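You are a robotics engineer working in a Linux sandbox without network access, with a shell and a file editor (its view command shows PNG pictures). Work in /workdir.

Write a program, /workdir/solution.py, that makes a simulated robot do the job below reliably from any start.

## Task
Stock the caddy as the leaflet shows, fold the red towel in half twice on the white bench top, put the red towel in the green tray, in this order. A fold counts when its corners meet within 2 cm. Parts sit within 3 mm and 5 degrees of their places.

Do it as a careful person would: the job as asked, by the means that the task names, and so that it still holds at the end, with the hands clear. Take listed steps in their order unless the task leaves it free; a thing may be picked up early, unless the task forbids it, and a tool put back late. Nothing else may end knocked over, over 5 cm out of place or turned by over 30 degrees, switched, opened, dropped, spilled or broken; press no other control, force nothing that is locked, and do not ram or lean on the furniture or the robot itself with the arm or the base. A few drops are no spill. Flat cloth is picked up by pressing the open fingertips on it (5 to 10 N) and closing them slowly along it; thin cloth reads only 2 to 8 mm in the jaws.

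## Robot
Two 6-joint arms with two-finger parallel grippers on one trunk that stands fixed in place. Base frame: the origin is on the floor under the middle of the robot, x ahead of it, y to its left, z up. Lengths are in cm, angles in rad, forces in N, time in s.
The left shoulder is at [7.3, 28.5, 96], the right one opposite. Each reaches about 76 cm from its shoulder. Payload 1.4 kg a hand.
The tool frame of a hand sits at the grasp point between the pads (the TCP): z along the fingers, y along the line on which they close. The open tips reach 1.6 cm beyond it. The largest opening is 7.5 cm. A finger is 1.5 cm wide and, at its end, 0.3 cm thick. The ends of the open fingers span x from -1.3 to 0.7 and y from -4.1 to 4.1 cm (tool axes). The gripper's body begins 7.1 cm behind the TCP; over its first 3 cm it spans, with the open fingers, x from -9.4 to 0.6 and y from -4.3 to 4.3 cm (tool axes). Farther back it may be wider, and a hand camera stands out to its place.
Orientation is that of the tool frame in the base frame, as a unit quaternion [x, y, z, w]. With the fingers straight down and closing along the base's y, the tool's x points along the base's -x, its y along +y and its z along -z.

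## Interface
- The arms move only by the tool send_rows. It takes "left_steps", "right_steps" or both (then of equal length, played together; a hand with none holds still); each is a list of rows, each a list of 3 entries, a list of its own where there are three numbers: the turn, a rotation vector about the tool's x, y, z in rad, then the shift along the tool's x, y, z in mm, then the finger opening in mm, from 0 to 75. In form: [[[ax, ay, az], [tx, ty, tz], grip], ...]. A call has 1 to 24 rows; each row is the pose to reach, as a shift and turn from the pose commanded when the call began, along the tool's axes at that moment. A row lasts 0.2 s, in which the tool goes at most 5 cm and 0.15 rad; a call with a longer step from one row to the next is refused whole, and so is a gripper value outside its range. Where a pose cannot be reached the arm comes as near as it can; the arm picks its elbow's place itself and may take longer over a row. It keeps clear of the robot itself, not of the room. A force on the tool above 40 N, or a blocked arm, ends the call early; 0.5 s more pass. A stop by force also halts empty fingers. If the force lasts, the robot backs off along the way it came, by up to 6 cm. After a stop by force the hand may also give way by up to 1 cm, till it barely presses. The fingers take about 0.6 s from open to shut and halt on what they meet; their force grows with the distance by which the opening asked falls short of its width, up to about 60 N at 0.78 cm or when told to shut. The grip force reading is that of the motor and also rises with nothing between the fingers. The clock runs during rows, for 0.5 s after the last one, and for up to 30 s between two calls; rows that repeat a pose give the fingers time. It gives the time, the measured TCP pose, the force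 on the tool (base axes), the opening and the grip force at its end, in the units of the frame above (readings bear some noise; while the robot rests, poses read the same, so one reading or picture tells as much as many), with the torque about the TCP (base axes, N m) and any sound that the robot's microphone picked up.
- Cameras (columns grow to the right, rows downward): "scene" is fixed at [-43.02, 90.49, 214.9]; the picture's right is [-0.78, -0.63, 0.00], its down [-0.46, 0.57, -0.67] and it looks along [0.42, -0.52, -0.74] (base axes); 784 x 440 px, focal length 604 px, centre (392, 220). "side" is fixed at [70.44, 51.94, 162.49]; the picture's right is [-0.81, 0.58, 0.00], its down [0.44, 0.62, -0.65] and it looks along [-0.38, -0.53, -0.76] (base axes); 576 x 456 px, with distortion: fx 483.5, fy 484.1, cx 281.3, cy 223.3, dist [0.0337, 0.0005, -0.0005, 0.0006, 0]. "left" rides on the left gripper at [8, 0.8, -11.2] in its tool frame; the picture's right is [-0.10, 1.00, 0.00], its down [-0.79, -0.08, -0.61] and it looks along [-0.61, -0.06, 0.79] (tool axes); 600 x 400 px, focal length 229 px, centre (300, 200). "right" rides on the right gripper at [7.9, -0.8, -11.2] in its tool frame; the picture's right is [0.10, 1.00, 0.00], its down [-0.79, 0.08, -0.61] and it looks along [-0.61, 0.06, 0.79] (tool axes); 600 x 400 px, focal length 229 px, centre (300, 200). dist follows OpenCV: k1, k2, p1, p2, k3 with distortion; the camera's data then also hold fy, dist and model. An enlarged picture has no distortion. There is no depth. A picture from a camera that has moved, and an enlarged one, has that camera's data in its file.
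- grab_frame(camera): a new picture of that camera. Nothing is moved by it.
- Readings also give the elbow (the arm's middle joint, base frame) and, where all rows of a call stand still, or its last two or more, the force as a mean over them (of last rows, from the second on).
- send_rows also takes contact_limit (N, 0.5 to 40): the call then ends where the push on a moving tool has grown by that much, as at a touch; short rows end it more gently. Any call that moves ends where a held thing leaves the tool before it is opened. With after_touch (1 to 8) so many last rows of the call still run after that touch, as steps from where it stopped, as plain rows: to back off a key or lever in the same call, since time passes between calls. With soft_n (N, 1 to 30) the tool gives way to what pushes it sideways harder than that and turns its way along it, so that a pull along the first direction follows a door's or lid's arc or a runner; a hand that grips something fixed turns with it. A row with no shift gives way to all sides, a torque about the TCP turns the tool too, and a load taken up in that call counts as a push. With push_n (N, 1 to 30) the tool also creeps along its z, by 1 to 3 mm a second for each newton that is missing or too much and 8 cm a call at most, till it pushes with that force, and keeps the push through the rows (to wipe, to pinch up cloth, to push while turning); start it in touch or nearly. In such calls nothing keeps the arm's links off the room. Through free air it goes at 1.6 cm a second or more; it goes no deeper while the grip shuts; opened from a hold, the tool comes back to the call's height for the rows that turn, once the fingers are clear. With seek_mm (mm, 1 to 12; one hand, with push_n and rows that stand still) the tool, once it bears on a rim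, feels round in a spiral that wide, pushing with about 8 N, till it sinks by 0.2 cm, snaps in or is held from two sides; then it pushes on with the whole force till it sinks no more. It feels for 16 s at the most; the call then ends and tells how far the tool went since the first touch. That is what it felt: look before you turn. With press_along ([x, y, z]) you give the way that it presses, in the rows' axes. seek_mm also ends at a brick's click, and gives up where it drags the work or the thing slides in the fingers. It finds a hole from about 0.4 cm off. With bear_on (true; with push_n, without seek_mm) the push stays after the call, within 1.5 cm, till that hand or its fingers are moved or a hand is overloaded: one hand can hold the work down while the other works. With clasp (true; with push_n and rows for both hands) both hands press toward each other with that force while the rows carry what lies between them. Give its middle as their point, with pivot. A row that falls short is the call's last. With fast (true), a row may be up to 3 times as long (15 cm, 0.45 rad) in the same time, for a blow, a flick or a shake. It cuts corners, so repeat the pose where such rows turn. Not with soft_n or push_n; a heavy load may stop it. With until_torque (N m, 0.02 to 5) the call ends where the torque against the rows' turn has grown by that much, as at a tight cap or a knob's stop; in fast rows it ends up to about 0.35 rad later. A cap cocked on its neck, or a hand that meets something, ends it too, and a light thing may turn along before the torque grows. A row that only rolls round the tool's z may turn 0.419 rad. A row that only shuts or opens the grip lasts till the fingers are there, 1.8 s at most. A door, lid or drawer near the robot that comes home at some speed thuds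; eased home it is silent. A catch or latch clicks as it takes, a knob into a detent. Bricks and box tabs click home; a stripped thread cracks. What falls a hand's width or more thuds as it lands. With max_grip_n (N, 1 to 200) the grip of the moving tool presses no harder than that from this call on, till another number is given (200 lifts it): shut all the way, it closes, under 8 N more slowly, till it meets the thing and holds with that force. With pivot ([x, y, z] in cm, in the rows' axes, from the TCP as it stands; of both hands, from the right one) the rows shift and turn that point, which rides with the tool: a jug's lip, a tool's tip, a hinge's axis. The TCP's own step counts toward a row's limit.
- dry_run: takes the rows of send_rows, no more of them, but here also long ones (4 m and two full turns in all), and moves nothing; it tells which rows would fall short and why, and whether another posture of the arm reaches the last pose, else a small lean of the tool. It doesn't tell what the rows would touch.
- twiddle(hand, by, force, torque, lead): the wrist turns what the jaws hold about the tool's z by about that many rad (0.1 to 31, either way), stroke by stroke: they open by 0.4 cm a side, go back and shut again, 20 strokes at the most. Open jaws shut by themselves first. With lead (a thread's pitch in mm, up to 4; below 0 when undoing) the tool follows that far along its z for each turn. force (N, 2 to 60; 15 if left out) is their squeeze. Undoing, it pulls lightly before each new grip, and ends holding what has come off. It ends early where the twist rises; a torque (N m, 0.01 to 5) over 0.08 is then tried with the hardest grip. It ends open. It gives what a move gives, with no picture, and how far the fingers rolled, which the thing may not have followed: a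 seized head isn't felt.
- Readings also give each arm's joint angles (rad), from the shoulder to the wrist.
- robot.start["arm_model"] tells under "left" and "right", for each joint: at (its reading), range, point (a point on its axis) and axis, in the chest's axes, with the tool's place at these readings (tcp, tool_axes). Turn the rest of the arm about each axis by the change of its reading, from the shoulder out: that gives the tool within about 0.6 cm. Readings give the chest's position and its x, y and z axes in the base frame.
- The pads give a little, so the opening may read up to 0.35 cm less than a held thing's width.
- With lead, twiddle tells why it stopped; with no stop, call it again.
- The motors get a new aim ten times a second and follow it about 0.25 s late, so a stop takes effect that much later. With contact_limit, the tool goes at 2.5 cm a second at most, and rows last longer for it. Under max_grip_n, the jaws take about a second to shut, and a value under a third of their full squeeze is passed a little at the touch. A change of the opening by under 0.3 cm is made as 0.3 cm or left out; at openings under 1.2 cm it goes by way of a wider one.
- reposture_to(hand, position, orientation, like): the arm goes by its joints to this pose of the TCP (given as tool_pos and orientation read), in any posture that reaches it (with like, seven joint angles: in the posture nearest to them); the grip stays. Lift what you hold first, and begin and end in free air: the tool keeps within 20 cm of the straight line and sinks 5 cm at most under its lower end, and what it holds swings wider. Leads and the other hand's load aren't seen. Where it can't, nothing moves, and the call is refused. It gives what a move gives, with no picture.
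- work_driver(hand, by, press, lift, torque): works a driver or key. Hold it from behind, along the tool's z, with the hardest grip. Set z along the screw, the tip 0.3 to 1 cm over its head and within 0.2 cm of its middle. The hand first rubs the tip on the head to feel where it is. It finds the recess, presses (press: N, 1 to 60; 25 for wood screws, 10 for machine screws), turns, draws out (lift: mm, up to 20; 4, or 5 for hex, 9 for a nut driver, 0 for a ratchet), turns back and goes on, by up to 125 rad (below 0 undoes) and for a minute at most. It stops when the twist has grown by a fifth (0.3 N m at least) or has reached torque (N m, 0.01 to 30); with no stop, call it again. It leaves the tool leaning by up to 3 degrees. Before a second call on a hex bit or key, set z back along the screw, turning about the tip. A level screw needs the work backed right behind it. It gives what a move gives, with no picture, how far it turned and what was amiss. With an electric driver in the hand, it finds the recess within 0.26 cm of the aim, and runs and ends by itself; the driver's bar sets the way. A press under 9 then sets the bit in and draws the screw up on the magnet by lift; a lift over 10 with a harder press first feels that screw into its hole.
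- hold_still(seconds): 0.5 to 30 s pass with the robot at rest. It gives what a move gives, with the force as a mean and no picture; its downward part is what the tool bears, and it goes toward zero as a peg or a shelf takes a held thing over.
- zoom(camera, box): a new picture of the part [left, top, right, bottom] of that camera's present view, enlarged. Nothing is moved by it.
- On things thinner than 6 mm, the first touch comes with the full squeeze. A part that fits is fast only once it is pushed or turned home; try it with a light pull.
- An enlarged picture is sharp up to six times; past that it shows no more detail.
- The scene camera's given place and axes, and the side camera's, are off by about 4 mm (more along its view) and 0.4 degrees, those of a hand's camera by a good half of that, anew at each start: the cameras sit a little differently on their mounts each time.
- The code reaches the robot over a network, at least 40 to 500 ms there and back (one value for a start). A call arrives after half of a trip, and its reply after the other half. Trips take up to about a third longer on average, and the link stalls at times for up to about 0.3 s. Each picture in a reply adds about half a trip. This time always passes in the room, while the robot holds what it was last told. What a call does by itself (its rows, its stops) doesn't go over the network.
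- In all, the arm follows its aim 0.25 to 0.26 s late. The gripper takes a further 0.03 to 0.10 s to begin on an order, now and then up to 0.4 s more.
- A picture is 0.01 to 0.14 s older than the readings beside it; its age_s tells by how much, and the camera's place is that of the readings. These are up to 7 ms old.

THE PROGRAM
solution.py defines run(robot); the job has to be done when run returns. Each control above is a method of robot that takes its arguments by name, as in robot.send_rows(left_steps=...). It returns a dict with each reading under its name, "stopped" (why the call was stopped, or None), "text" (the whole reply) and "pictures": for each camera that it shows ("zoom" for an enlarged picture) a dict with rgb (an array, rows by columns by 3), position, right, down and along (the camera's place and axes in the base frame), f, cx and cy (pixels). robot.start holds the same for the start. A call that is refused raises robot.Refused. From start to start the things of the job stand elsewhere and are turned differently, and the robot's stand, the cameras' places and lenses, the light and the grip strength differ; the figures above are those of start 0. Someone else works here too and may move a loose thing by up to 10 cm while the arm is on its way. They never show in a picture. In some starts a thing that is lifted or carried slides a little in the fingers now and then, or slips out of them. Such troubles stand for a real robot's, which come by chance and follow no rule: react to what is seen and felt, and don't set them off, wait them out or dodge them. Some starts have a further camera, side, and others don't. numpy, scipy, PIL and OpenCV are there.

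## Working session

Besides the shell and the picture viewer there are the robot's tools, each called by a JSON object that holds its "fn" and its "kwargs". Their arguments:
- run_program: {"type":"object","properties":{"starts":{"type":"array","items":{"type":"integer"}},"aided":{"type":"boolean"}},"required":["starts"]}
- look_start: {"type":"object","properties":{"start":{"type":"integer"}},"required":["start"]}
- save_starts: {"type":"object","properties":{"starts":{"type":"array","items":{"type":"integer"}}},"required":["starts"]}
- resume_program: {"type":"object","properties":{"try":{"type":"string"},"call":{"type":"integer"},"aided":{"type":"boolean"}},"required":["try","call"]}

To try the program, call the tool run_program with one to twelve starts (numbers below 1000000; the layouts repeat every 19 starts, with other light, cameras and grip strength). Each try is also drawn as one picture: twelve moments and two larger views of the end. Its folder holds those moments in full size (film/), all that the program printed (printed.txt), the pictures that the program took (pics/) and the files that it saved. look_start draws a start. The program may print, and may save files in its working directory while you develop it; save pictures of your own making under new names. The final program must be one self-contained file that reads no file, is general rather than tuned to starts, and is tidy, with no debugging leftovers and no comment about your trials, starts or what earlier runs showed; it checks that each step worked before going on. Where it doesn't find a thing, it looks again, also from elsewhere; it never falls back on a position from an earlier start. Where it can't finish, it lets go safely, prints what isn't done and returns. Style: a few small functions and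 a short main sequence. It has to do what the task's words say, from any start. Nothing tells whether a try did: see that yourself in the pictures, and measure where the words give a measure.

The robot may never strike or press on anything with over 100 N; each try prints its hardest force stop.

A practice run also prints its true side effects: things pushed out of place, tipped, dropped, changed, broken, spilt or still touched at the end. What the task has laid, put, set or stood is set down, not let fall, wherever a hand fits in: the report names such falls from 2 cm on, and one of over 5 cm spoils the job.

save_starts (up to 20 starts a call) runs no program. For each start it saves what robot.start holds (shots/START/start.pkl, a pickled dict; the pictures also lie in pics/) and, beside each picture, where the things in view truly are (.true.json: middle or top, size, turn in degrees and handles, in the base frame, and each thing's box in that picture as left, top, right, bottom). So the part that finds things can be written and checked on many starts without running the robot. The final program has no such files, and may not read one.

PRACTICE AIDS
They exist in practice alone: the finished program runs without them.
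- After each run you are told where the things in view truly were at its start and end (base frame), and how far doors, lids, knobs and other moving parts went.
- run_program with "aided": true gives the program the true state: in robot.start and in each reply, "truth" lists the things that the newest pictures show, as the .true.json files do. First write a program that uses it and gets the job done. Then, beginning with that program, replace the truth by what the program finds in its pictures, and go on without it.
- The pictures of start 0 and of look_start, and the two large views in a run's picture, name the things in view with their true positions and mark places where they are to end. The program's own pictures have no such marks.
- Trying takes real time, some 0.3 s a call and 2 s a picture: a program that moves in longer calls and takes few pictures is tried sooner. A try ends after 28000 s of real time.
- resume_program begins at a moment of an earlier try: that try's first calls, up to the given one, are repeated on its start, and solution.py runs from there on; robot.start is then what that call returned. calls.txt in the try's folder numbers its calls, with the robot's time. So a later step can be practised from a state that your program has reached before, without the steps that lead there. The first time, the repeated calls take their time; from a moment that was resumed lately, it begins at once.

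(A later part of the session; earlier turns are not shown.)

View /workdir/runs/030_start226/film.png

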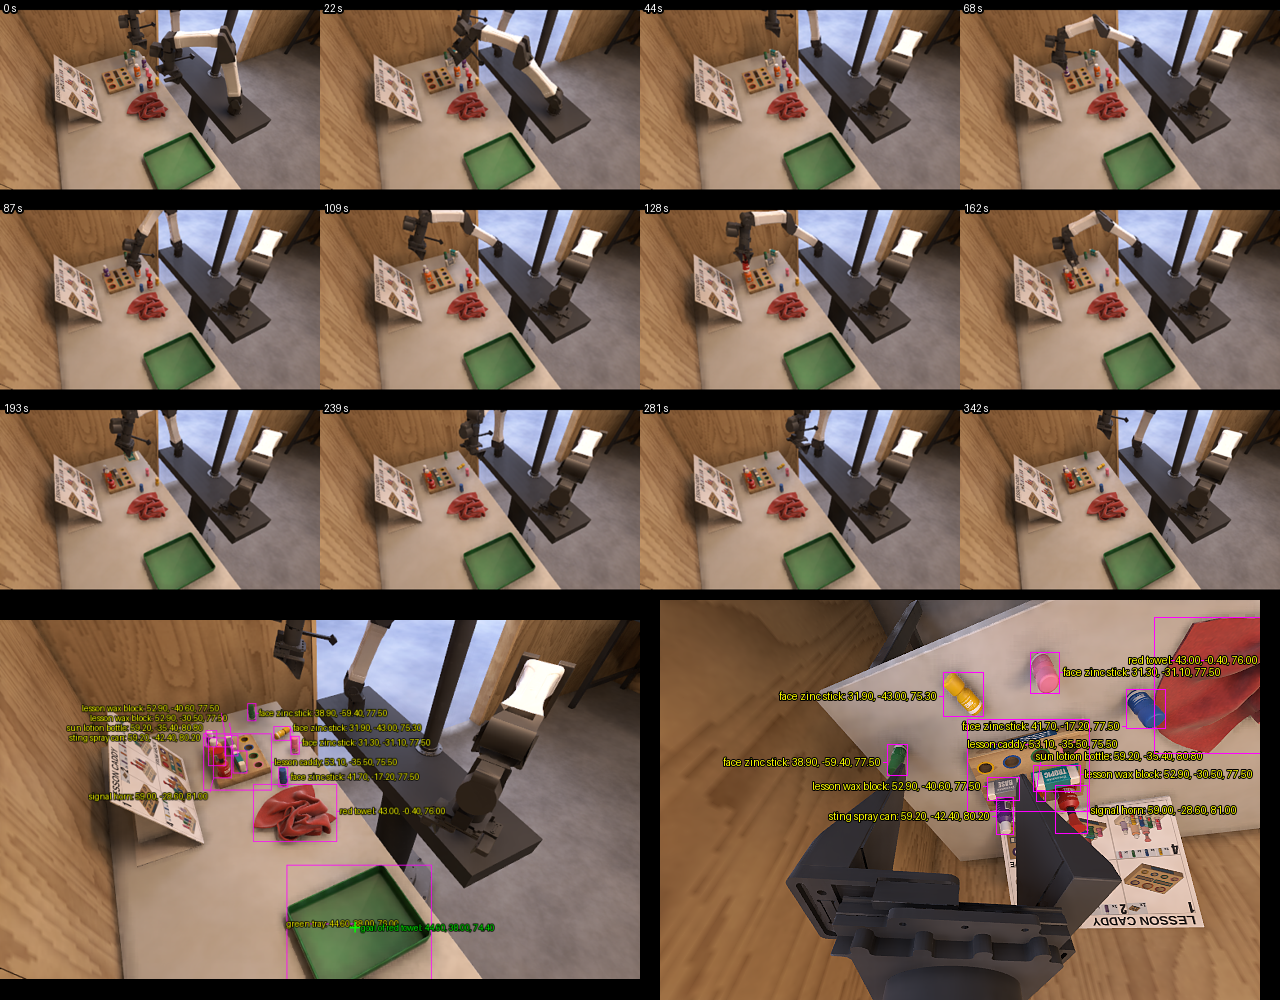

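```bash
cd /workdir; wc -l src/*; cat src/a_geometry.py src/b_vision.py src/c_rig.py
```

```text
  161 src/a_geometry.py
  214 src/b_vision.py
  188 src/c_rig.py
  180 src/d_items.py
  123 src/e_survey.py
   60 src/f_plan.py
  259 src/g_stock.py
  136 src/h_patch.py
  122 src/i_cloth.py
  263 src/j_towel.py
   37 src/k_main.py
 1743 total
"""Stock the caddy as the leaflet shows, fold the red towel twice and lay it in the green tray.

Lengths are in cm, in the base frame. A pose is a 4x4 matrix.
"""
from contextlib import suppress

import cv2
import numpy as np
from numpy.linalg import inv, norm
from scipy import ndimage, optimize
from scipy.spatial.transform import Rotation

BENCH = 74.0
UP = np.array([0.0, 0.0, 1.0])
SIDE = {"left": 1, "right": -1}


class Failed(Exception):
    """A step could not be done."""


# ---------------------------------------------------------------- geometry

def pose(place=(0, 0, 0), turn=(0, 0, 0)):
    """A pose from a place and a rotation vector or matrix."""
    T = np.eye(4)
    T[:3, 3] = place
    T[:3, :3] = turn if np.ndim(turn) == 2 else cv2.Rodrigues(np.array(turn, float))[0]
    return T


def twist(T):
    """The rotation vector and the shift of a pose."""
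    return np.r_[Rotation.from_matrix(T[:3, :3]).as_rotvec(), T[:3, 3]]


def nudged(T, step):
    return T @ pose(step[3:], step[:3])


def shifted(T, by):
    return pose(by) @ T


def turned(T, turn, pivot):
    """The pose turned about a point by a rotation vector in base axes."""
    return pose(pivot, turn) @ shifted(T, np.negative(pivot))


def raised(T, z):
    return shifted(T, UP * (z - T[2, 3]))


def angle_between(A, B):
    return np.degrees(norm(twist(inv(A) @ B)[:3]))


def apart(A, B, lever=12):
    """How far two poses are from each other, a turn counting as the way that the end of a lever goes."""
    return norm(twist(inv(A) @ B) * np.repeat([lever, 1], 3))


def apply(T, points):
    return np.asarray(points, float) @ T[:3, :3].T + T[:3, 3]


def unit(v):
    return v / (norm(v, axis=-1, keepdims=True) + 1e-9)


def heading(v):
    return np.degrees(np.arctan2(v[1], v[0]))


def ray(angle):
    return np.stack([np.cos(np.radians(angle)), np.sin(np.radians(angle))], -1)


def standing(xy, yaw=0.0, z=BENCH):
    return pose([xy[0], xy[1], z], UP * np.radians(yaw))


def tool(place, yaw=0.0, tilt=0.0, lean=0.0):
    """A tool pose: fingers down, camera looking along yaw, tips swung forward by tilt and sideways by lean."""
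    R = Rotation.from_euler("ZYX", [yaw, -tilt, lean], degrees=True).as_matrix()
    return pose(place, R @ np.diag([-1.0, 1.0, -1.0]))


def grid(*axes):
    return np.stack(np.meshgrid(*axes, indexing="ij"), -1)


# ---------------------------------------------------------------- arm model

SHOULDER, UPPER, FORE, WRIST, TCP = 2.0, 26.4, (24.5, 6.0), 7.4, (4.4, 0.0, 16.63)
JOINT_LOW = np.array([-2.5, -1.45, 0.6, -1.48, 0.15, -1.97])
JOINT_HIGH = np.array([2.5, 2.0, 2.8, 1.48, 3.0, 1.97])
FOOT = {hand: pose((6, 30 * side, 96)) for hand, side in SIDE.items()}


def forward(q):
    """The tool's pose from the arm's foot, for joints swing, shoulder, elbow, pitch, side and roll."""
    T = pose(turn=(0, 0, q[0])) @ pose((SHOULDER, 0, 0), (0, q[1], 0))
    T = T @ pose((0, 0, UPPER), (0, q[2] - np.pi / 2, 0)) @ pose((FORE[0], 0, FORE[1]), (0, q[3], 0))
    T = T @ pose((WRIST, 0, 0), (0, 0, q[4] - np.pi / 2)) @ pose(turn=(0, np.pi / 2, 0))
    return T @ pose(turn=(0, 0, q[5])) @ pose(TCP)


def inverse(T):
    """The joints for a tool pose from the arm's foot; beyond its reach the elbow is straight."""
    x, z = T[:3, 0], T[:3, 2]
    wrist = apply(T, np.negative(TCP))
    swing = np.arctan2(wrist[1], wrist[0])
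    out = np.array([np.cos(swing), np.sin(swing), 0])
    pitch = np.arctan2(-z[2], z @ out)
    side = np.arcsin(np.clip(z[1] * out[0] - z[0] * out[1], -1, 1))
    far = np.hypot(*wrist[:2]) - SHOULDER - WRIST * np.cos(pitch)
    high = wrist[2] + WRIST * np.sin(pitch)
    fore = np.hypot(*FORE)
    bend = np.arccos(np.clip((far ** 2 + high ** 2 - UPPER ** 2 - fore ** 2) / (2 * UPPER * fore), -1, 1))
    shoulder = np.arctan2(far, high) - np.arctan2(fore * np.sin(bend), UPPER + fore * np.cos(bend))
    elbow = bend + np.arctan2(FORE[1], FORE[0])
    under = -np.sin(pitch) * out - np.cos(pitch) * UP
    roll = np.arctan2(np.linalg.det([x, z, under]), x @ under)
    return np.array([swing, shoulder, elbow, pitch - shoulder - elbow + np.pi / 2, np.pi / 2 + side, roll])


def joints(hand, T):
    return inverse(inv(FOOT[hand]) @ T)


def reachable(hand, T, slack=0.0):
    q = joints(hand, T)
    return bool((q > JOINT_LOW - slack).all() and (q < JOINT_HIGH + slack).all())


def within_reach(hand, T, most=70, pivot=None, slacks=(0.0, 0.08)):
    """The pose with the fingers swung away from the arm's foot, or toward it, just far enough to reach it."""
    axis = np.cross(unit((T[:3, 3] - FOOT[hand][:3, 3]) * [1, 1, 0]), UP)
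    for slack in slacks:
        for angle in np.radians(sorted(np.arange(-(most // 3) * 1.5, most + 1, 1.5), key=abs)):
            swung = turned(T, angle * axis, T[:3, 3] if pivot is None else pivot)
            if reachable(hand, swung, slack):
                return swung
    raise Failed(f"{T[:3, 3].round()} is out of the {hand} hand's reach")


def finger_points(opening, side):
    z = np.arange(1.6, -6.3, -0.65)
    front = np.interp(-z, [-1.6, 3.1, 4.9], [-0.7, -4.6, -9.2])
    thick = np.interp(-z, [-1.6, 6.2], [0.35, 2.9])
    return np.array([(x, side * (opening / 2 + t), at) for at, f, full in zip(z, front, thick)
                     for x in np.linspace(f, 0.6, int(2.6 - f / 1.2)) for t in (0, full)])


def hand_points(hand, opening):
    """Points over the fingers, the palm and the camera, in the tool's frame."""
    palm = grid(np.linspace(-9.4, 0.6, 9), np.linspace(-4.3, 4.3, 9), [-6.2, -9.5]).reshape(-1, 3)
    camera = grid([6.3, 8, 9.7], np.array([-1.4, 0, 1.4]) + 0.8 * SIDE[hand], [-9.5, -11.2, -12.9]).reshape(-1, 3)
    stalk = grid(np.arange(1, 7), [0], [-11.5]).reshape(-1, 3)
    return np.concatenate([finger_points(opening, -1), finger_points(opening, 1), palm, camera, stalk])


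# ---------------------------------------------------------------- pictures

# Colours as (red over green, blue over yellow), in logarithms against the bench top, with their spread.
COLOURS = {"horn": (1.05, -0.65, 0.2), "lotion": (0.62, -1.1, 0.16), "spray": (0.3, 0.55, 0.2),
           "teal": (-0.7, 0.45, 0.17), "grey": (-0.09, 0.2, 0.09), "pink": (0.48, 0.04, 0.12),
           "green": (-0.55, -0.08, 0.18), "blue": (-0.4, 0.7, 0.17), "yellow": (0.17, -1.15, 0.16),
           "towel": (0.55, -0.25, 0.22), "tray": (-0.45, -0.08, 0.18)}


def camera_pose(picture):
    axes = np.stack([picture["right"], picture["down"], picture["along"]], 1)
    return pose(picture["position"], Rotation.from_matrix(axes).as_matrix())


class View:
    """A picture with its camera's pose."""

    def __init__(self, camera, picture, T, white):
        self.camera, self.rgb = camera, picture["rgb"].astype(np.float32)
        self.read, self.T, self.f = camera_pose(picture), T, picture["f"]
        self.centre = np.array([picture["cx"], picture["cy"]])
        self.size = np.array(self.rgb.shape[1::-1])
        self.white = self.bench_colour() if white is None else white
        r, g, b = np.log((cv2.GaussianBlur(self.rgb, (0, 0), 0.7) + 15) / (self.white + 15)).transpose(2, 0, 1).astype(np.float32)
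        self.hue, self.light = np.dstack([r - g, b - (r + g) / 2]), (r + g + b) / 3
        self.tones = np.dstack([self.hue, self.light])
        self.maps, self.free = {}, np.ones(self.light.shape, np.uint8)

    def bench_colour(self):
        uv = self.project(grid(np.arange(36, 70), np.arange(-55, 56), [BENCH])[:, :, 0])
        seen = self.sample(self.rgb, uv).reshape(-1, 3)
        pale = seen[(seen.min(1) > 0.6 * seen.max(1)) & (seen.mean(1) > 70)]
        return np.median(pale if len(pale) > 20 else self.rgb.reshape(-1, 3), 0)

    def project(self, points):
        p = apply(inv(self.T), points)
        return self.centre + self.f * p[..., :2] / np.maximum(p[..., 2:], 0.5)

    def rays(self, uv):
        d = (np.asarray(uv) - self.centre) / self.f
        return np.concatenate([d, np.ones_like(d[..., :1])], -1) @ self.T[:3, :3].T

    def on_level(self, uv, z):
        d = self.rays(uv)
        return self.T[:3, 3] + d * (z - self.T[2, 3]) / np.minimum(d[..., 2:], -0.01)

    def inside(self, uv, margin=2):
        return ((uv > margin) & (uv < self.size - margin)).all(-1)

    def hide(self, points):
        """Mark the part of the picture that a convex thing covers."""
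        cv2.fillConvexPoly(self.free, cv2.convexHull(np.clip(self.project(points), -2e4, 2e4).astype(np.int32)), 0)

    def hide_hand(self, from_camera, opening):
        palm = grid([-9.4, 1.2], [-4.6, 4.6], [-6.0, -13.0]).reshape(-1, 3)
        for part in (finger_points(opening, -1), finger_points(opening, 1), palm):
            self.hide(apply(self.T @ from_camera, part))

    def clear(self, uv):
        u, v = np.moveaxis(np.clip(uv, 0, self.size - 1).astype(int), -1, 0)
        return self.inside(uv) & (self.free[v, u] > 0)

    @staticmethod
    def sample(image, uv):
        return cv2.remap(image, np.clip(uv - 0.5, -9e3, 9e3).astype(np.float32), None, cv2.INTER_LINEAR)

    def like(self, colour):
        """For each pixel, how much it looks like the colour, from 0 to 1."""
        if colour == "pale" and colour not in self.maps:
            self.maps[colour] = np.clip(2.2 - norm(self.hue, axis=2) / 0.2, 0, 1) * np.clip(self.light * 4 + 3, 0, 1)
        if colour not in self.maps:
            *hue, spread = COLOURS[colour]
            u = unit(np.array(hue))
            along, across = self.hue @ u / norm(hue), self.hue @ [-u[1], u[0]]
            alike = np.clip((along - 0.3) / 0.4, 0, 1) * np.exp(-0.5 * (across / spread) ** 2)
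            if colour == "grey":
                alike *= np.clip(3.2 - along, 0, 1) * np.clip((self.light + 1.15) / 0.2, 0, 1)
            self.maps[colour] = alike.astype(np.float32)
        return self.maps[colour]


def find_edges(view, colour, uv, normal, reach):
    """Along each normal, the distance in pixels to where the colour ends, and how plain that edge is."""
    steps = np.arange(-np.ceil(reach) - 4, np.ceil(reach) + 4.1, 0.5)
    line = uv[:, None] + normal[:, None] * steps[:, None]
    aside = normal[:, None, ::-1] * [1, -1]
    rgb = sum(view.sample(view.rgb, line + k * aside) for k in (-1, 0, 1)) / (3 * view.white.mean())
    sharp = norm(ndimage.gaussian_filter1d(rgb, 1.6, 1, order=1), axis=2)
    if colour:
        fall = -ndimage.gaussian_filter1d(view.sample(view.like(colour), line), 4, 1, order=1)
        score = np.clip(fall * 14, 0, 1) * sharp
    else:
        score = sharp
    k = (score * np.exp(-0.5 * (steps / reach) ** 2))[:, 8:-8].argmax(1) + 8
    rows = np.arange(len(uv))
    a, b, c = (sharp[rows, k + i] for i in (-1, 0, 1))
    fine = np.clip((a - c) / np.minimum(2 * (a - 2 * b + c), -1e-6), -1.5, 1.5)
    plain = np.clip(score[rows, k] / 0.012 - 0.3, 0, 1) * view.inside(line[:, 0]) * view.inside(line[:, -1])
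    return steps[k] + fine / 2, plain


def fit_outline(view, outline, T0, prior, reach, guess=None):
    """Refine a thing's pose T0 from its edges, which lie within reach of where the guess puts them.

    outline(eye) gives (colour, points, outward normals) in the thing's frame; prior is the covariance
    of a twist in that frame. Returns the twist, its covariance and the share of the edges that fit.
    """
    x = np.zeros(6) if guess is None else twist(inv(T0) @ guess)
    known = inv(prior + 1e-10 * np.eye(6))
    scale = view.f / norm(view.T[:3, 3] - T0[:3, 3])
    blur = max(0.6, view.f / 700)
    for width in np.geomspace(max(reach * scale, 3), 2.5 * blur, 6):
        T = nudged(T0, x)
        points, found, normals, weights = [], [], [], []
        for colour, P, N in outline(apply(inv(T), view.T[:3, 3])):
            uv = view.project(apply(T, P[:, 0]))
            if not view.inside(uv).any():
                continue
            normal = unit(view.project(apply(T, P[:, 1])) - uv)[:, ::-1] * [1, -1]
            normal *= np.sign(((view.project(apply(T, P[:, 0] + 0.02 * N)) - uv) * normal).sum(1, keepdims=True))
            off, plain = find_edges(view, colour, uv, normal, width)
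            keep = view.inside(uv, 6) & view.clear(uv + 3 * normal) & view.clear(uv - 3 * normal)
            points.append(P[keep, 0])
            found.append((uv + normal * off[:, None])[keep])
            normals.append(normal[keep])
            weights.append(plain[keep])
        if sum(map(len, points)) < 10:
            return x * 0, prior, 0.0
        points, found, normals, weights = map(np.concatenate, (points, found, normals, weights))

        def miss(x):
            return ((view.project(apply(nudged(T0, x), points)) - found) * normals).sum(1)

        J = np.stack([(miss(x + d) - miss(x)) / 1e-4 for d in 1e-4 * np.eye(6)], 1)
        noise = max(blur, width / 3) ** 2 * max(1, len(points) / 40)
        for _ in range(5):
            r = miss(x)
            w = weights / (1 + (r / (0.35 * width)) ** 2) ** 2 / noise
            information = J.T @ (J * w[:, None]) + known
            x = x - np.linalg.solve(information, J.T @ (w * r) + known @ x)
    return x, inv(information), float(np.mean(weights * (abs(miss(x)) < 2 * blur)))


# ---------------------------------------------------------------- the caddy

# Pockets in the leaflet's order: place in the caddy's frame (on its top, x toward the back row) and radius.
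POCKETS = {"spray": (6.2, -7.0, 1.85), "lotion": (6.2, 0.0, 2.35), "horn": (6.2, 7.0, 2.1),
           "grey": (0.0, -5.0, None), "teal": (0.0, 5.0, None),
           "yellow": (-5.8, -8.1, 1.4), "blue": (-5.8, -2.7, 1.4), "green": (-5.8, 2.7, 1.4), "pink": (-5.8, 8.1, 1.4)}
CADDY, SLOT, RIM, POCKET_DEPTH, WOOD = (9.5, 11.0, 3.0), (1.2, 4.2), 0.4, 2.2, (0.17, -0.35)


def rim(name, out):
    """Points round a pocket, that far out from its edge, and their outward normals."""
    x, y, radius = POCKETS[name]
    if radius:
        N = np.c_[ray(np.arange(0, 360, 12)), np.zeros(30)]
        return [x, y, 0] + N * (radius + out), N
    long = [(s * (SLOT[0] + out), t, 0, s, 0, 0) for s in (-1, 1) for t in np.linspace(-3.9, 3.9, 12)]
    short = [(t, s * (SLOT[1] + out), 0, 0, s, 0) for s in (-1, 1) for t in np.linspace(-0.9, 0.9, 5)]
    both = np.array(long + short)
    return [x, y, 0] + both[:, :3], both[:, 3:]


def segments(points, along):
    """Short pieces of an edge: each point with a second one a little farther along the edge."""
    return np.stack([points, points + 0.02 * np.asarray(along)], 1)


def rims_outline(names):
    parts = []
    for name in names:
        (inner, N), (outer, _) = rim(name, 0), rim(name, RIM)
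        along = np.cross(np.r_[N, N], UP)
        parts.append((name, segments(np.r_[inner, outer], along), np.r_[-N, N]))
    return lambda eye: parts


def caddy_template(filled, yaw, cell):
    """The caddy from above, in hue and lightness, with a strip of bench round it."""
    axis = np.arange(-12.5, 12.51, cell)
    p = grid(axis, axis) @ standing((0, 0), yaw)[:2, :2]
    image = np.zeros((len(axis), len(axis), 3), np.float32)
    image[(abs(p) < CADDY[:2]).all(-1)] = (*WOOD, -0.2)
    for name, (x, y, radius) in POCKETS.items():
        out = norm(p - (x, y), axis=-1) - radius if radius else (abs(p - (x, y)) - SLOT).max(-1)
        image[out < RIM] = (*COLOURS[name][:2], -0.5)
        if name not in filled:
            image[out < 0] = (*WOOD, -0.8)
    return image


def search_caddy(view, filled, near, span, yaws):
    """The caddy's pose where it fits the picture best, and how well it does."""
    cell = 0.25

    def detail(image):
        return cv2.GaussianBlur(image, (0, 0), 0.3 / cell) - 0.8 * cv2.GaussianBlur(image, (0, 0), 1.5 / cell)

    axis = np.arange(-span - 12.5, span + 12.51, cell)
    plane = grid(near[0] + axis, near[1] + axis, [BENCH + CADDY[2]])[:, :, 0]
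    uv = view.project(plane)
    seen = detail(view.sample(view.tones, uv)) * view.clear(uv)[..., None]
    seen = (np.tanh(seen * 3) + 0.01 * np.sin(plane * 9)).astype(np.float32)
    best = -1.0, None
    for yaw in yaws:
        template = np.tanh(detail(caddy_template(filled, yaw, cell)) * 3)
        score = cv2.matchTemplate(seen, template, cv2.TM_CCOEFF_NORMED)
        i, j = np.add(np.unravel_index(score.argmax(), score.shape), len(template) // 2)
        if score.max() > best[0]:
            best = float(score.max()), standing(plane[i, j], yaw, BENCH + CADDY[2])
    return best[::-1]


# ---------------------------------------------------------------- the robot

# What the pictures have to show: each arm's joint offsets, foot and camera mount; the fixed cameras' places;
# the play that differs from one picture to the next; and the caddy's place and turn.
SPREAD = {"left": [0.015, 0.015, 0.015, 0.04, 0.03, 0.05] + [0.008] * 3 + [0.4] * 3 + [0.004] * 3 + [0.2] * 3,
          "scene": [0.007] * 3 + [0.4, 0.4, 0.8], "play": [0.003] * 3 + [0.07] * 3, "caddy": [5.0, 5.0, 10.0]}
SPREAD.update(right=SPREAD["left"], side=SPREAD["scene"])
ENDS = np.cumsum([len(v) for v in SPREAD.values()])
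PART = {name: slice(end - len(SPREAD[name]), end) for name, end in zip(SPREAD, ENDS)}


class Calibration:
    """A Kalman filter for the gap between the readings and the truth, fed with pictures of the caddy."""

    def __init__(self, mounts):
        self.mounts = mounts
        self.errors = np.zeros(ENDS[-1])
        self.doubt = np.diag(np.concatenate(list(SPREAD.values())) ** 2)

    def reset(self, part, value=0.0):
        self.errors[PART[part]] = value
        self.doubt[PART[part]] = self.doubt[:, PART[part]] = 0
        self.doubt[PART[part], PART[part]] = np.diag(np.square(SPREAD[part]))

    def true_tool(self, hand, read, errors=None):
        e = (self.errors if errors is None else errors)[PART[hand]]
        q = joints(hand, read)
        return nudged(FOOT[hand], e[6:12]) @ forward(q + e[:6]) @ inv(FOOT[hand] @ forward(q)) @ read

    def read_tool(self, hand, true):
        read = true
        for _ in range(3):
            read = read @ inv(self.true_tool(hand, read)) @ true
        return read

    def camera(self, name, read, errors=None):
        e = self.errors if errors is None else errors
        if name in SIDE:
            read = self.true_tool(name, read @ inv(self.mounts[name]), e) @ self.mounts[name]
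        return nudged(read, e[PART[name]][-6:] + e[PART["play"]])

    def caddy(self, errors=None):
        x, y, yaw = (self.errors if errors is None else errors)[PART["caddy"]]
        return standing((x, y), yaw, BENCH + CADDY[2])

    def learn(self, view, guess=None, nudge=0.0):
        """Fit the pockets' rims, which may have been nudged, and learn from it. Returns the share of edges that fit."""
        def seen(errors):
            return inv(self.camera(view.camera, view.read, errors)) @ self.caddy(errors)

        self.reset("play")
        self.doubt[PART["caddy"], PART["caddy"]] += np.diag(np.square([nudge, nudge, 3 * nudge]))
        view.T, before = self.camera(view.camera, view.read), seen(self.errors)
        H = np.stack([twist(inv(before) @ seen(self.errors + d)) / 1e-4 for d in 1e-4 * np.eye(ENDS[-1])], 1)
        prior = H @ self.doubt @ H.T
        x, left, share = fit_outline(view, rims_outline(POCKETS), self.caddy(), prior, 0.45, guess)
        if share > 0.3:
            gain = self.doubt @ H.T @ inv(prior)
            self.errors += gain @ x
            self.doubt -= gain @ (prior - left) @ gain.T
            view.T = self.caddy() @ inv(nudged(before, x))
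            self.reset("play")
        return share


class Rig(Calibration):
    """The robot, moved and read in true poses."""

    def __init__(self, robot):
        self.robot, self.now, self.lenses = robot, robot.start, robot.start["pictures"]
        super().__init__({hand: inv(self.read(hand)) @ camera_pose(self.lenses[hand]) for hand in SIDE})
        self.opening = {hand: 7.5 for hand in SIDE}
        self.whites = {}

    def read(self, hand):
        return pose(self.now[hand + "_tool_pos"], Rotation.from_quat(self.now[hand + "_orientation"]).as_matrix())

    def at(self, hand):
        return self.true_tool(hand, self.read(hand))

    def width(self, hand):
        return self.now[hand + "_width"]

    def borne(self, hand):
        return self.now[hand + "_ft_force"][2]

    def holds(self, hand):
        return self.opening[hand] == 0 and self.width(hand) > 0.1

    def send(self, paths, openings=None, **options):
        """Play each hand's poses, the first being where it is. Returns why it stopped, if it did.

        Rows count from the last command, so whatever the arm hangs behind that is made up for on the way.
        """
        rows = {}
        for hand, path in paths.items():
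            grips = [self.opening[hand]] * len(path) if openings is None else openings
            rows[hand + "_steps"] = [row(twist(inv(path[0]) @ T), grip) for T, grip in zip(path[1:], grips)]
            self.opening[hand] = grips[-1]
        self.now = self.robot.send_rows(**rows, **options)
        return self.now["stopped"]

    def route(self, goals, speed, by_joints):
        """Each hand's poses row by row, and for each row how many of the goals are behind it."""
        paths, passed = {hand: [self.read(hand)] for hand in goals}, [0]
        for k, targets in enumerate(zip(*goals.values())):
            legs = {hand: leg(hand, paths[hand][-1], self.read_tool(hand, T), by_joints) for hand, T in zip(goals, targets)}
            steps = np.array([twist(inv(at(t)) @ at(t + 0.1)) for at in legs.values() for t in np.arange(10) / 10])
            count = int(10 * max(norm(steps[:, :3], axis=1).max() / 0.13, norm(steps[:, 3:], axis=1).max() * 5 / speed))
            for hand, at in legs.items():
                paths[hand] += [at(t) for t in np.linspace(0, 1, count + 2)[1:]]
            passed += [k] * count + [k + 1]
        return {hand: path[:25] for hand, path in paths.items()}, passed[:25]

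    def move(self, goals, speed=18.0, by_joints=False):
        """Take the hands through their true poses together, in straight lines or joint by joint. Returns what stopped them."""
        laden = [hand for hand in goals if self.opening[hand] == 0]
        for _ in range(20):
            paths, passed = self.route(goals, speed, by_joints)
            stopped = self.send(paths)
            misses = np.max([[apart(self.read(hand), T) for T in path] for hand, path in paths.items()], 0)
            if stopped and ("left the tool" not in stopped or not all(map(self.holds, laden))):
                return stopped
            fell_short = not stopped and misses[-1] > 4
            if fell_short and by_joints and misses[0] < 1:
                break
            by_joints = by_joints or fell_short
            goals = {hand: poses[passed[misses[:-1].argmin() if stopped or fell_short else -1]:] for hand, poses in goals.items()}
            if not any(goals.values()):
                return None
        return "the way is blocked"

    def shift(self, hands, offsets, speed):
        """Take the hands through these offsets from where they are."""
        return self.move({hand: [shifted(self.at(hand), by) for by in offsets] for hand in hands}, speed)

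    def grip(self, hands, openings, **options):
        return self.send({hand: [np.eye(4)] * (len(openings) + 1) for hand in hands}, openings, **options)

    def picture(self, camera, points):
        lens = self.lenses[camera]
        size = np.array(lens["rgb"].shape[1::-1])
        if points is None and camera in SIDE:
            return self.robot.grab_frame(camera=camera)["pictures"][camera]
        box = [0, 0, *(size - 1)]
        if points is not None:
            read = self.read(camera) @ self.mounts[camera] if camera in SIDE else camera_pose(lens)
            p = apply(inv(self.camera(camera, read)), points).reshape(-1, 3)
            uv = np.clip([lens["cx"], lens["cy"]] + lens["f"] * p[:, :2] / np.maximum(p[:, 2:], 0.5), 0, size)
            half = size / 2 * np.clip((np.ptp(uv, axis=0) / size).max() * 1.1, 0.2, 0.99)
            middle = np.clip((uv.min(0) + uv.max(0)) / 2, half + 0.5, size - half - 0.5)
            box = [*(middle - half), *(middle + half)]
        return self.robot.zoom(camera=camera, box=[float(v) for v in box])["pictures"]["zoom"]

    def look(self, camera, points=None):
        """A picture from a camera that is at rest, enlarged round the points if any are given."""
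        if camera in SIDE and joints(camera, self.read(camera))[2] < 0.9:
            self.now = self.robot.hold_still(seconds=2)
        for _ in range(4):
            picture = self.picture(camera, points)
            if camera not in SIDE or apart(self.read(camera) @ self.mounts[camera], camera_pose(picture), 25) < 0.2:
                break
            self.now = self.robot.hold_still(seconds=1)
        return self.view(camera, picture)

    def view(self, camera, picture):
        view = View(camera, picture, self.camera(camera, camera_pose(picture)), self.whites.get(camera))
        self.whites[camera] = view.white
        if camera in SIDE:
            view.hide_hand(inv(self.mounts[camera]), self.width(camera))
        return view


def row(step, opening):
    return [step[:3].tolist(), (10 * step[3:]).tolist(), 10 * float(opening)]


def leg(hand, start, end, by_joints):
    """The way from one pose to another, which leans if the joints' ranges call for that, as a function of its share done."""
    with suppress(Failed):
        end = within_reach(hand, end, slacks=[0.03])
    if not by_joints:
        step = twist(inv(start) @ end)
        return lambda t: nudged(start, t * step)
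    a, b = joints(hand, start), joints(hand, end)
    return lambda t: FOOT[hand] @ forward(a + t * (b - a))
```

```bash
cd /workdir; cat src/d_items.py src/e_survey.py
```

```text
# ---------------------------------------------------------------- the things to stock

# Round things as cylinders from the label up, each (radius, bottom, top, coloured, rounding of the top edge).
# A wax block as half its thickness, half its length and its height.
ZINC = [(1.3, 1.35, 3.5, True, 0), (1.27, 4.7, 7.1, True, 0.2)]
STACKS = {"spray": [(1.75, 1.95, 7.4, True, 0), (1.085, 8.74, 10.9, False, 0.24)],
          "lotion": [(2.25, 2.44, 8.6, True, 0), (1.28, 10.22, 12.0, False, 0.24)],
          "horn": [(2.0, 1.74, 6.3, True, 0), (0.76, 7.6, 9.1, False, 0), (1.78, 12.48, 12.5, True, 0.02)],
          "yellow": ZINC, "blue": ZINC, "green": ZINC, "pink": ZINC}
WAX, WAX_BAND, WAX_ROUND = (1.11, 4.1, 5.5), 2.37, 0.42
GRIP_HEIGHT = {"spray": 6.6, "lotion": 7.7, "horn": 6.1, "grey": 4.9, "teal": 4.9,
               "yellow": 6.0, "blue": 6.0, "green": 6.0, "pink": 6.0}


def thickness(name):
    return 2 * (STACKS[name][0][0] if name in STACKS else WAX[0])


def height(name):
    return STACKS[name][-1][2] if name in STACKS else WAX[2]


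def gap(points, T, half, radius, top):
    """How far points are from an upright box with rounded edges."""
    p = apply(inv(T), points)
    flat = abs(p[..., :2]) - half
    both = np.stack([norm(np.maximum(flat, 0), axis=-1) + np.minimum(flat.max(-1), 0) - radius, p[..., 2] - top], -1)
    return norm(np.maximum(both, 0), axis=-1) + np.minimum(both.max(-1), 0)


def solids(name, T):
    if name in STACKS:
        return [(T, (0, 0), radius, min(top + 0.9, height(name))) for radius, _, top, *_ in STACKS[name]]
    return [(T, WAX[:2], 0, WAX[2])]


def round_outline(name, eye):
    """The edges of a round thing that are seen from a place in its frame."""
    parts = []
    for radius, bottom, top, coloured, rounding in STACKS[name]:
        colour, flank = name if coloured else None, np.degrees(np.arccos(min(radius / norm(eye[:2]), 1)))
        levels = np.linspace(bottom, top - rounding, 8 if parts else 16)
        N = np.repeat(np.c_[ray(heading(eye) + np.array([-flank, flank])), [0, 0]], len(levels), 0)
        sides = colour, segments(radius * N + np.tile(levels, 2)[:, None] * UP, UP), N
        N = np.c_[ray(heading(eye) + np.linspace(-0.85, 0.85, 20) * flank), np.zeros(20)]
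        hem = None if parts else name, segments(radius * N + bottom * UP, np.cross(N, UP)), np.tile(-UP, (20, 1))
        parts += [hem] if top - bottom < 1 else [sides] if parts and coloured else [sides, hem]
    N = np.c_[ray(heading(eye) + np.linspace(110, 250, 20)), np.zeros(20)]
    core = (radius - rounding) * N + (top - rounding) * UP
    return parts + [(colour, *rounded_edge(core, np.cross(N, UP), N + UP, rounding, eye))]


def rounded_edge(core, along, outward, rounding, eye):
    """The outline of an edge that is rounded about a line of points, and its normals."""
    N = unit(np.cross(along, core - eye))
    N *= np.sign((N * outward).sum(-1, keepdims=True))
    return segments(core + rounding * N, along), N


def wax_outline(name, eye):
    """The same for a wax block: its outline, and the borders of its band on the faces in sight."""
    axes, centre = np.eye(3), UP * WAX[2] / 2
    half = np.array(WAX) - centre
    faces = [(k, s) for k in range(3) for s in (-1, 1)]
    seen = [(k, s) for k, s in faces if s * (eye - centre)[k] > half[k] - WAX_ROUND]
    parts = []
    for k, s in seen:
        for j, t in [(j, t) for j, t in faces if j != k and (j, t) not in seen]:
            i, outward = 3 - j - k, s * axes[k] + t * axes[j]
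            run = np.linspace(-1, 1, int(5 * half[i]) + 2) * (half[i] - WAX_ROUND)
            core = centre + (half - WAX_ROUND) * outward + run[:, None] * axes[i]
            P, N = rounded_edge(core, axes[i], outward, WAX_ROUND, eye)
            banded = abs(core[:, 1]) < WAX_BAND
            parts += [(colour, P[which], N[which]) for colour, which in ((name, banded), (None, ~banded)) if which.any()]
        for t in (-1, 1) if k != 1 and s * (eye - centre)[k] > half[k] + 2 else ():
            run = np.linspace(-1, 1, 10)[:, None] * (half[2 - k] - WAX_ROUND) * axes[2 - k]
            border = centre + s * half * axes[k] + t * WAX_BAND * axes[1] + run
            parts.append((name, segments(border, axes[2 - k]), np.tile(t * axes[1], (10, 1))))
    return parts


def item_outline(name, T=np.eye(4)):
    """The outline of a thing that has the pose T in the frame to be fitted."""
    def outline(eye):
        parts = (round_outline if name in STACKS else wax_outline)(name, apply(inv(T), eye))
        return [(colour, apply(T, P), N @ T[:3, :3].T) for colour, P, N in parts]
    return outline


def hull(name, T, margin=0.0, bottom=0.0):
    """Points round a thing, from some height up."""
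    if name not in STACKS:
        x, y = np.add(WAX[:2], margin)
        return apply(T, grid([-x, x], [-y, y], [bottom, WAX[2] + margin]).reshape(-1, 3))
    rings = [(STACKS[name][0][0], bottom)] + [(radius, min(top + 0.9, height(name))) for radius, _, top, *_ in STACKS[name]]
    return apply(T, [(*(radius + margin) * d, z) for radius, z in rings for d in ray(np.arange(0, 360, 20))])


def round_evidence(view, name, feet, yaw):
    """How much a round thing seems to stand at each place, and how much of it is in sight there."""
    radius, bottom, top, *_ = STACKS[name][0]
    top = height(name) if STACKS[name] is ZINC else top
    toward = unit((view.T[:3, 3] - feet) * [1, 1, 0])
    aside = np.cross(UP, toward)

    def look(spots):
        uv = view.project(np.stack([feet + a * toward + b * aside + z * UP for a, b, z in spots], 1))
        return view.sample(view.like(name), uv).mean(1), view.clear(uv).mean(1)

    levels = np.linspace(bottom + 0.5, top - 0.3, 5)
    inner, seen = look([(a * radius, b * radius, z) for a, b in ((1, 0), (0.5, 0.7), (0.5, -0.7)) for z in levels])
    flanks, _ = look([(0, b * (radius + 0.7), z) for b in (-1, 1) for z in levels])
    ends, _ = look([(radius + 0.5, 0, 0), (-STACKS[name][-1][0] - 0.5, 0, height(name) + 0.5)])
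    return inner - 0.8 * flanks - 0.4 * ends, seen


def wax_evidence(view, name, feet, yaw):
    """The same for a wax block: a coloured band between two pale ends."""
    R = standing((0, 0), yaw)[:3, :3]
    face = np.sign((view.T[:3, 3] - feet) @ R[:, 0])[:, None] * R[:, 0]

    def look(image, ys):
        spots = [feet + face * x + y * R[:, 1] + z * UP for y in ys for x, z in ((-0.5, 5.5), (0.5, 5.5), (1.1, 4.7))]
        uv = view.project(np.stack(spots, 1))
        return view.sample(image, uv).mean(1), view.clear(uv).mean(1)

    band, seen = look(view.like(name), (-1.6, 0, 1.6))
    dark, _ = look(view.light, (-1.6, 0, 1.6))
    pale = np.minimum(*[look(view.like("pale"), (s * 2.9, s * 3.5))[0] for s in (-1, 1)])
    light = np.minimum(*[look(view.light, (s * 2.9, s * 3.5))[0] for s in (-1, 1)])
    return np.sqrt(band) * pale * np.clip((light - dark) / 0.45, 0, 1), seen


def candidates(views, name, places, count):
    """The poses among the places, well apart, at which the views show most of a thing's colours."""
    feet = np.c_[places, np.full(len(places), BENCH)]
    middle = feet + UP * 5
    feet = feet[sum(view.sample(view.like(name), view.project(middle[:, None]))[:, 0] for view in views) > 0.15]
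    if not len(feet):
        return []
    yaws, scores = [0] if name in STACKS else range(0, 180, 10), []
    for yaw in yaws:
        found = np.array([(round_evidence if name in STACKS else wax_evidence)(view, name, feet, yaw) for view in views])
        weight = np.clip(found[:, 1] * 2.5 - 1.5, 0, 1)
        scores.append((found[:, 0] * weight).sum(0) / (weight.sum(0) + 0.5))
    scores, poses = np.array(scores), []
    while len(poses) < count and scores.max() > 0.1:
        k, i = np.unravel_index(scores.argmax(), scores.shape)
        poses.append(standing(feet[i], yaws[k]))
        scores[:, norm(feet - feet[i], axis=1) < (1.3 if name in STACKS else 1.8)] = 0
    return poses


def fit_standing(view, name, T):
    """Fit a thing that stands near a pose. Returns its pose and the share of its edges that fit."""
    spread = [0.006, 0.006, 0 if name in STACKS else 0.15, 1.0, 1.0, 0.15]
    x, _, share = fit_outline(view, item_outline(name), T, np.diag(np.square(spread)), 0.7)
    F = nudged(T, x)
    middle = apply(F, UP * GRIP_HEIGHT[name])
    return standing(middle, heading(F[:, 0])), share


def in_sight(view, name, T):
    return view.clear(view.project(hull(name, T))).mean() > 0.75


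def search_item(views, name, places, count=16):
    """The pose among the places at which a thing's edges fit the views best, and how well they do."""
    best = 0.0, None
    for T in candidates(views, name, places, count):
        fits = [fit_standing(view, name, T) for view in views if in_sight(view, name, T)]
        for F, _ in fits:
            alike = [(G, share) for G, share in fits if norm(G[:2, 3] - F[:2, 3]) < 0.8]
            score = sum(share for _, share in alike) / (0.5 + 0.5 * len(fits))
            best = max(best, (score, max(alike, key=lambda fit: fit[1])[0]), key=lambda option: option[0])
        if best[0] > 0.9:
            break
    return best[::-1]


# ---------------------------------------------------------------- looking about

TRAVEL = 98.0


def bearing(hand, place):
    return heading(np.subtract(place[:2], FOOT[hand][:2, 3]))


def viewpoint(hand, target, turn, tilt, z):
    """A tool pose at height z whose camera has the target ahead of the fingers, turned and tilted as near as can be."""
    for aside in [*np.linspace(turn, 0, 5), *SIDE[hand] * np.array([20, -20, 40, -40, 60, -60])]:
        for more in range(tilt, tilt + 35 if aside else 70, 4):
            yaw = bearing(hand, target) + aside
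            T = tool((0, 0, z), yaw, more)
            eye = apply(T, (8, 0, -11.2))
            ahead = (eye[2] - target[2]) * np.tan(np.radians(more + 13))
            T = shifted(T, [*(target[:2] - ahead * ray(yaw) - eye[:2]), 0])
            if reachable(hand, T):
                return T
    raise Failed(f"the {hand} hand finds no place from which to see {np.round(target)}")


def rise(rig, hands):
    """Go straight up, clear of everything."""
    low = {hand: rig.at(hand) for hand in hands if rig.at(hand)[2, 3] < TRAVEL - 2.5}
    return low and rig.move({hand: [raised(T, min(T[2, 3] + up, TRAVEL)) for up in (3, 7, 30)] for hand, T in low.items()}, 15)


def travel(rig, goals):
    """Go over everything to these poses; hands that are in each other's way draw back and go one by one."""
    stopped = rise(rig, goals) or rig.move({hand: [T] for hand, T in goals.items()}, 22, by_joints=True)
    if stopped and len(goals) > 1:
        for hand in goals:
            travel(rig, {hand: parked(hand)})
        return any([travel(rig, {hand: T}) for hand, T in goals.items()])
    return stopped


def parked(hand):
    return tool((24, 40 * SIDE[hand], 102), 25 * SIDE[hand], 15)


def seat(rig, name, z=-POCKET_DEPTH):
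    """The pose of a thing in its pocket, or with its foot at some other height over the rim."""
    return rig.caddy() @ pose((*POCKETS[name][:2], z))


def caddy_bounds(rig, scale=1.0):
    return apply(rig.caddy(), scale * grid([-9.5, 9.5], [-11, 11], [0]).reshape(-1, 3))


def find_caddy(rig, filled=()):
    """Search the bench for the caddy: with the cameras as they stand, then from other places."""
    for place in (None, (50, -35), (50, 0), (65, -45), (38, -30)):
        if place:
            target = np.array([*place, BENCH])
            travel(rig, {"left": parked("left"), "right": viewpoint("right", target, 0, 15, 101)})
        for camera in [camera for camera in ("scene", "side", "right") if camera in rig.lenses]:
            view = rig.look(camera)
            for yaws in (range(-24, 25, 6), range(30, 331, 6)):
                T, score = search_caddy(view, filled, (52, -12), 42, yaws)
                if score > 0.45:
                    return rig.reset("caddy", [*T[:2, 3], heading(T[:, 0])])
    raise Failed("the caddy is not to be seen")


def hide_stock(rig, view, filled):
    for name in filled:
        view.hide(hull(name, seat(rig, name), 0.2, POCKET_DEPTH))


def learn_from_caddy(rig, camera, filled=(), scale=1.0):
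    """Find the caddy in a new picture, whose camera may look some degrees too high or low, and learn from it."""
    view = rig.look(camera, caddy_bounds(rig, scale))
    eye, best = view.T, (-1.0, None)
    for nod in np.radians([0, 2.5, -2.5, 5, -5, 7.5, -7.5]):
        view.T = eye @ pose(turn=(nod, 0, 0))
        T, score = search_caddy(view, filled, rig.caddy()[:2, 3], 8, heading(rig.caddy()[:, 0]) + np.arange(-10.5, 11, 1.5))
        best = max(best, (score, eye @ inv(view.T) @ T), key=lambda option: option[0])
        if score > 0.6:
            break
    view.T = rig.caddy() @ inv(best[1]) @ eye
    hide_stock(rig, view, filled)
    return best[0] > 0.3 and rig.learn(view, best[1]) > 0.3


def calibrate(rig):
    """Look at the caddy from several sides with each hand, to learn where the hands and cameras truly are."""
    views = {"right": [(0, 22, 97), (50, 18, 95), (15, 40, 95), (-35, 25, 96), (65, 30, 97)],
             "left": [(0, 40, 100), (-28, 45, 97), (-15, 30, 103)]}
    for hand, other in (("right", "left"), ("left", "right")):
        learnt = 0
        for turn, tilt, z in views[hand] + [(turn + 10, tilt, z + 4) for turn, tilt, z in views[hand]]:
            if learnt < len(views[hand]):
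                travel(rig, {hand: viewpoint(hand, rig.caddy()[:3, 3], turn, tilt, z), other: parked(other)})
                learnt += learn_from_caddy(rig, hand, scale=1.0 if learnt else 1.7)
        if not learnt:
            raise Failed(f"the {hand} hand's camera does not find the caddy")
    travel(rig, {hand: parked(hand) for hand in SIDE})
    for camera in set(rig.lenses) - set(SIDE):
        learn_from_caddy(rig, camera)


def survey(rig, names):
    """Where these things stand on the bench: seen from before the caddy, and from elsewhere if need be."""
    places = grid(np.arange(16, 74, 0.5), np.arange(-72, 12, 0.5), [BENCH]).reshape(-1, 3)
    places = places[gap(places, rig.caddy(), CADDY[:2], 0, 0) > 0.5, :2]
    views, found = [], {}
    for spots in ([(-20, 19), (-21, 1), (-20, -16)], [(-7, -20), (-14, -6), (-6, 22)], [(-26, -12), (-26, 14), (-12, 32)]):
        for spot in spots:
            target = np.r_[np.maximum(rig.caddy()[:2, 3] + spot, [24, -60]), BENCH]
            travel(rig, {"right": viewpoint("right", target, -0.6 * bearing("right", target), 8, 100)})
            views.append(rig.look("right"))
        for name in sorted(names, key=lambda name: name == "grey"):
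            if found.get(name, (None, 0))[1] < 0.8:
                T, score = found[name] = search_item(views, name, places)
                places = places[norm(places - T[:2, 3], axis=1) > 3.5] if score >= 0.8 else places
        if min(score for _, score in found.values()) >= 0.8:
            break
    return {name: T for name, (T, score) in found.items() if score > 0.55}
```

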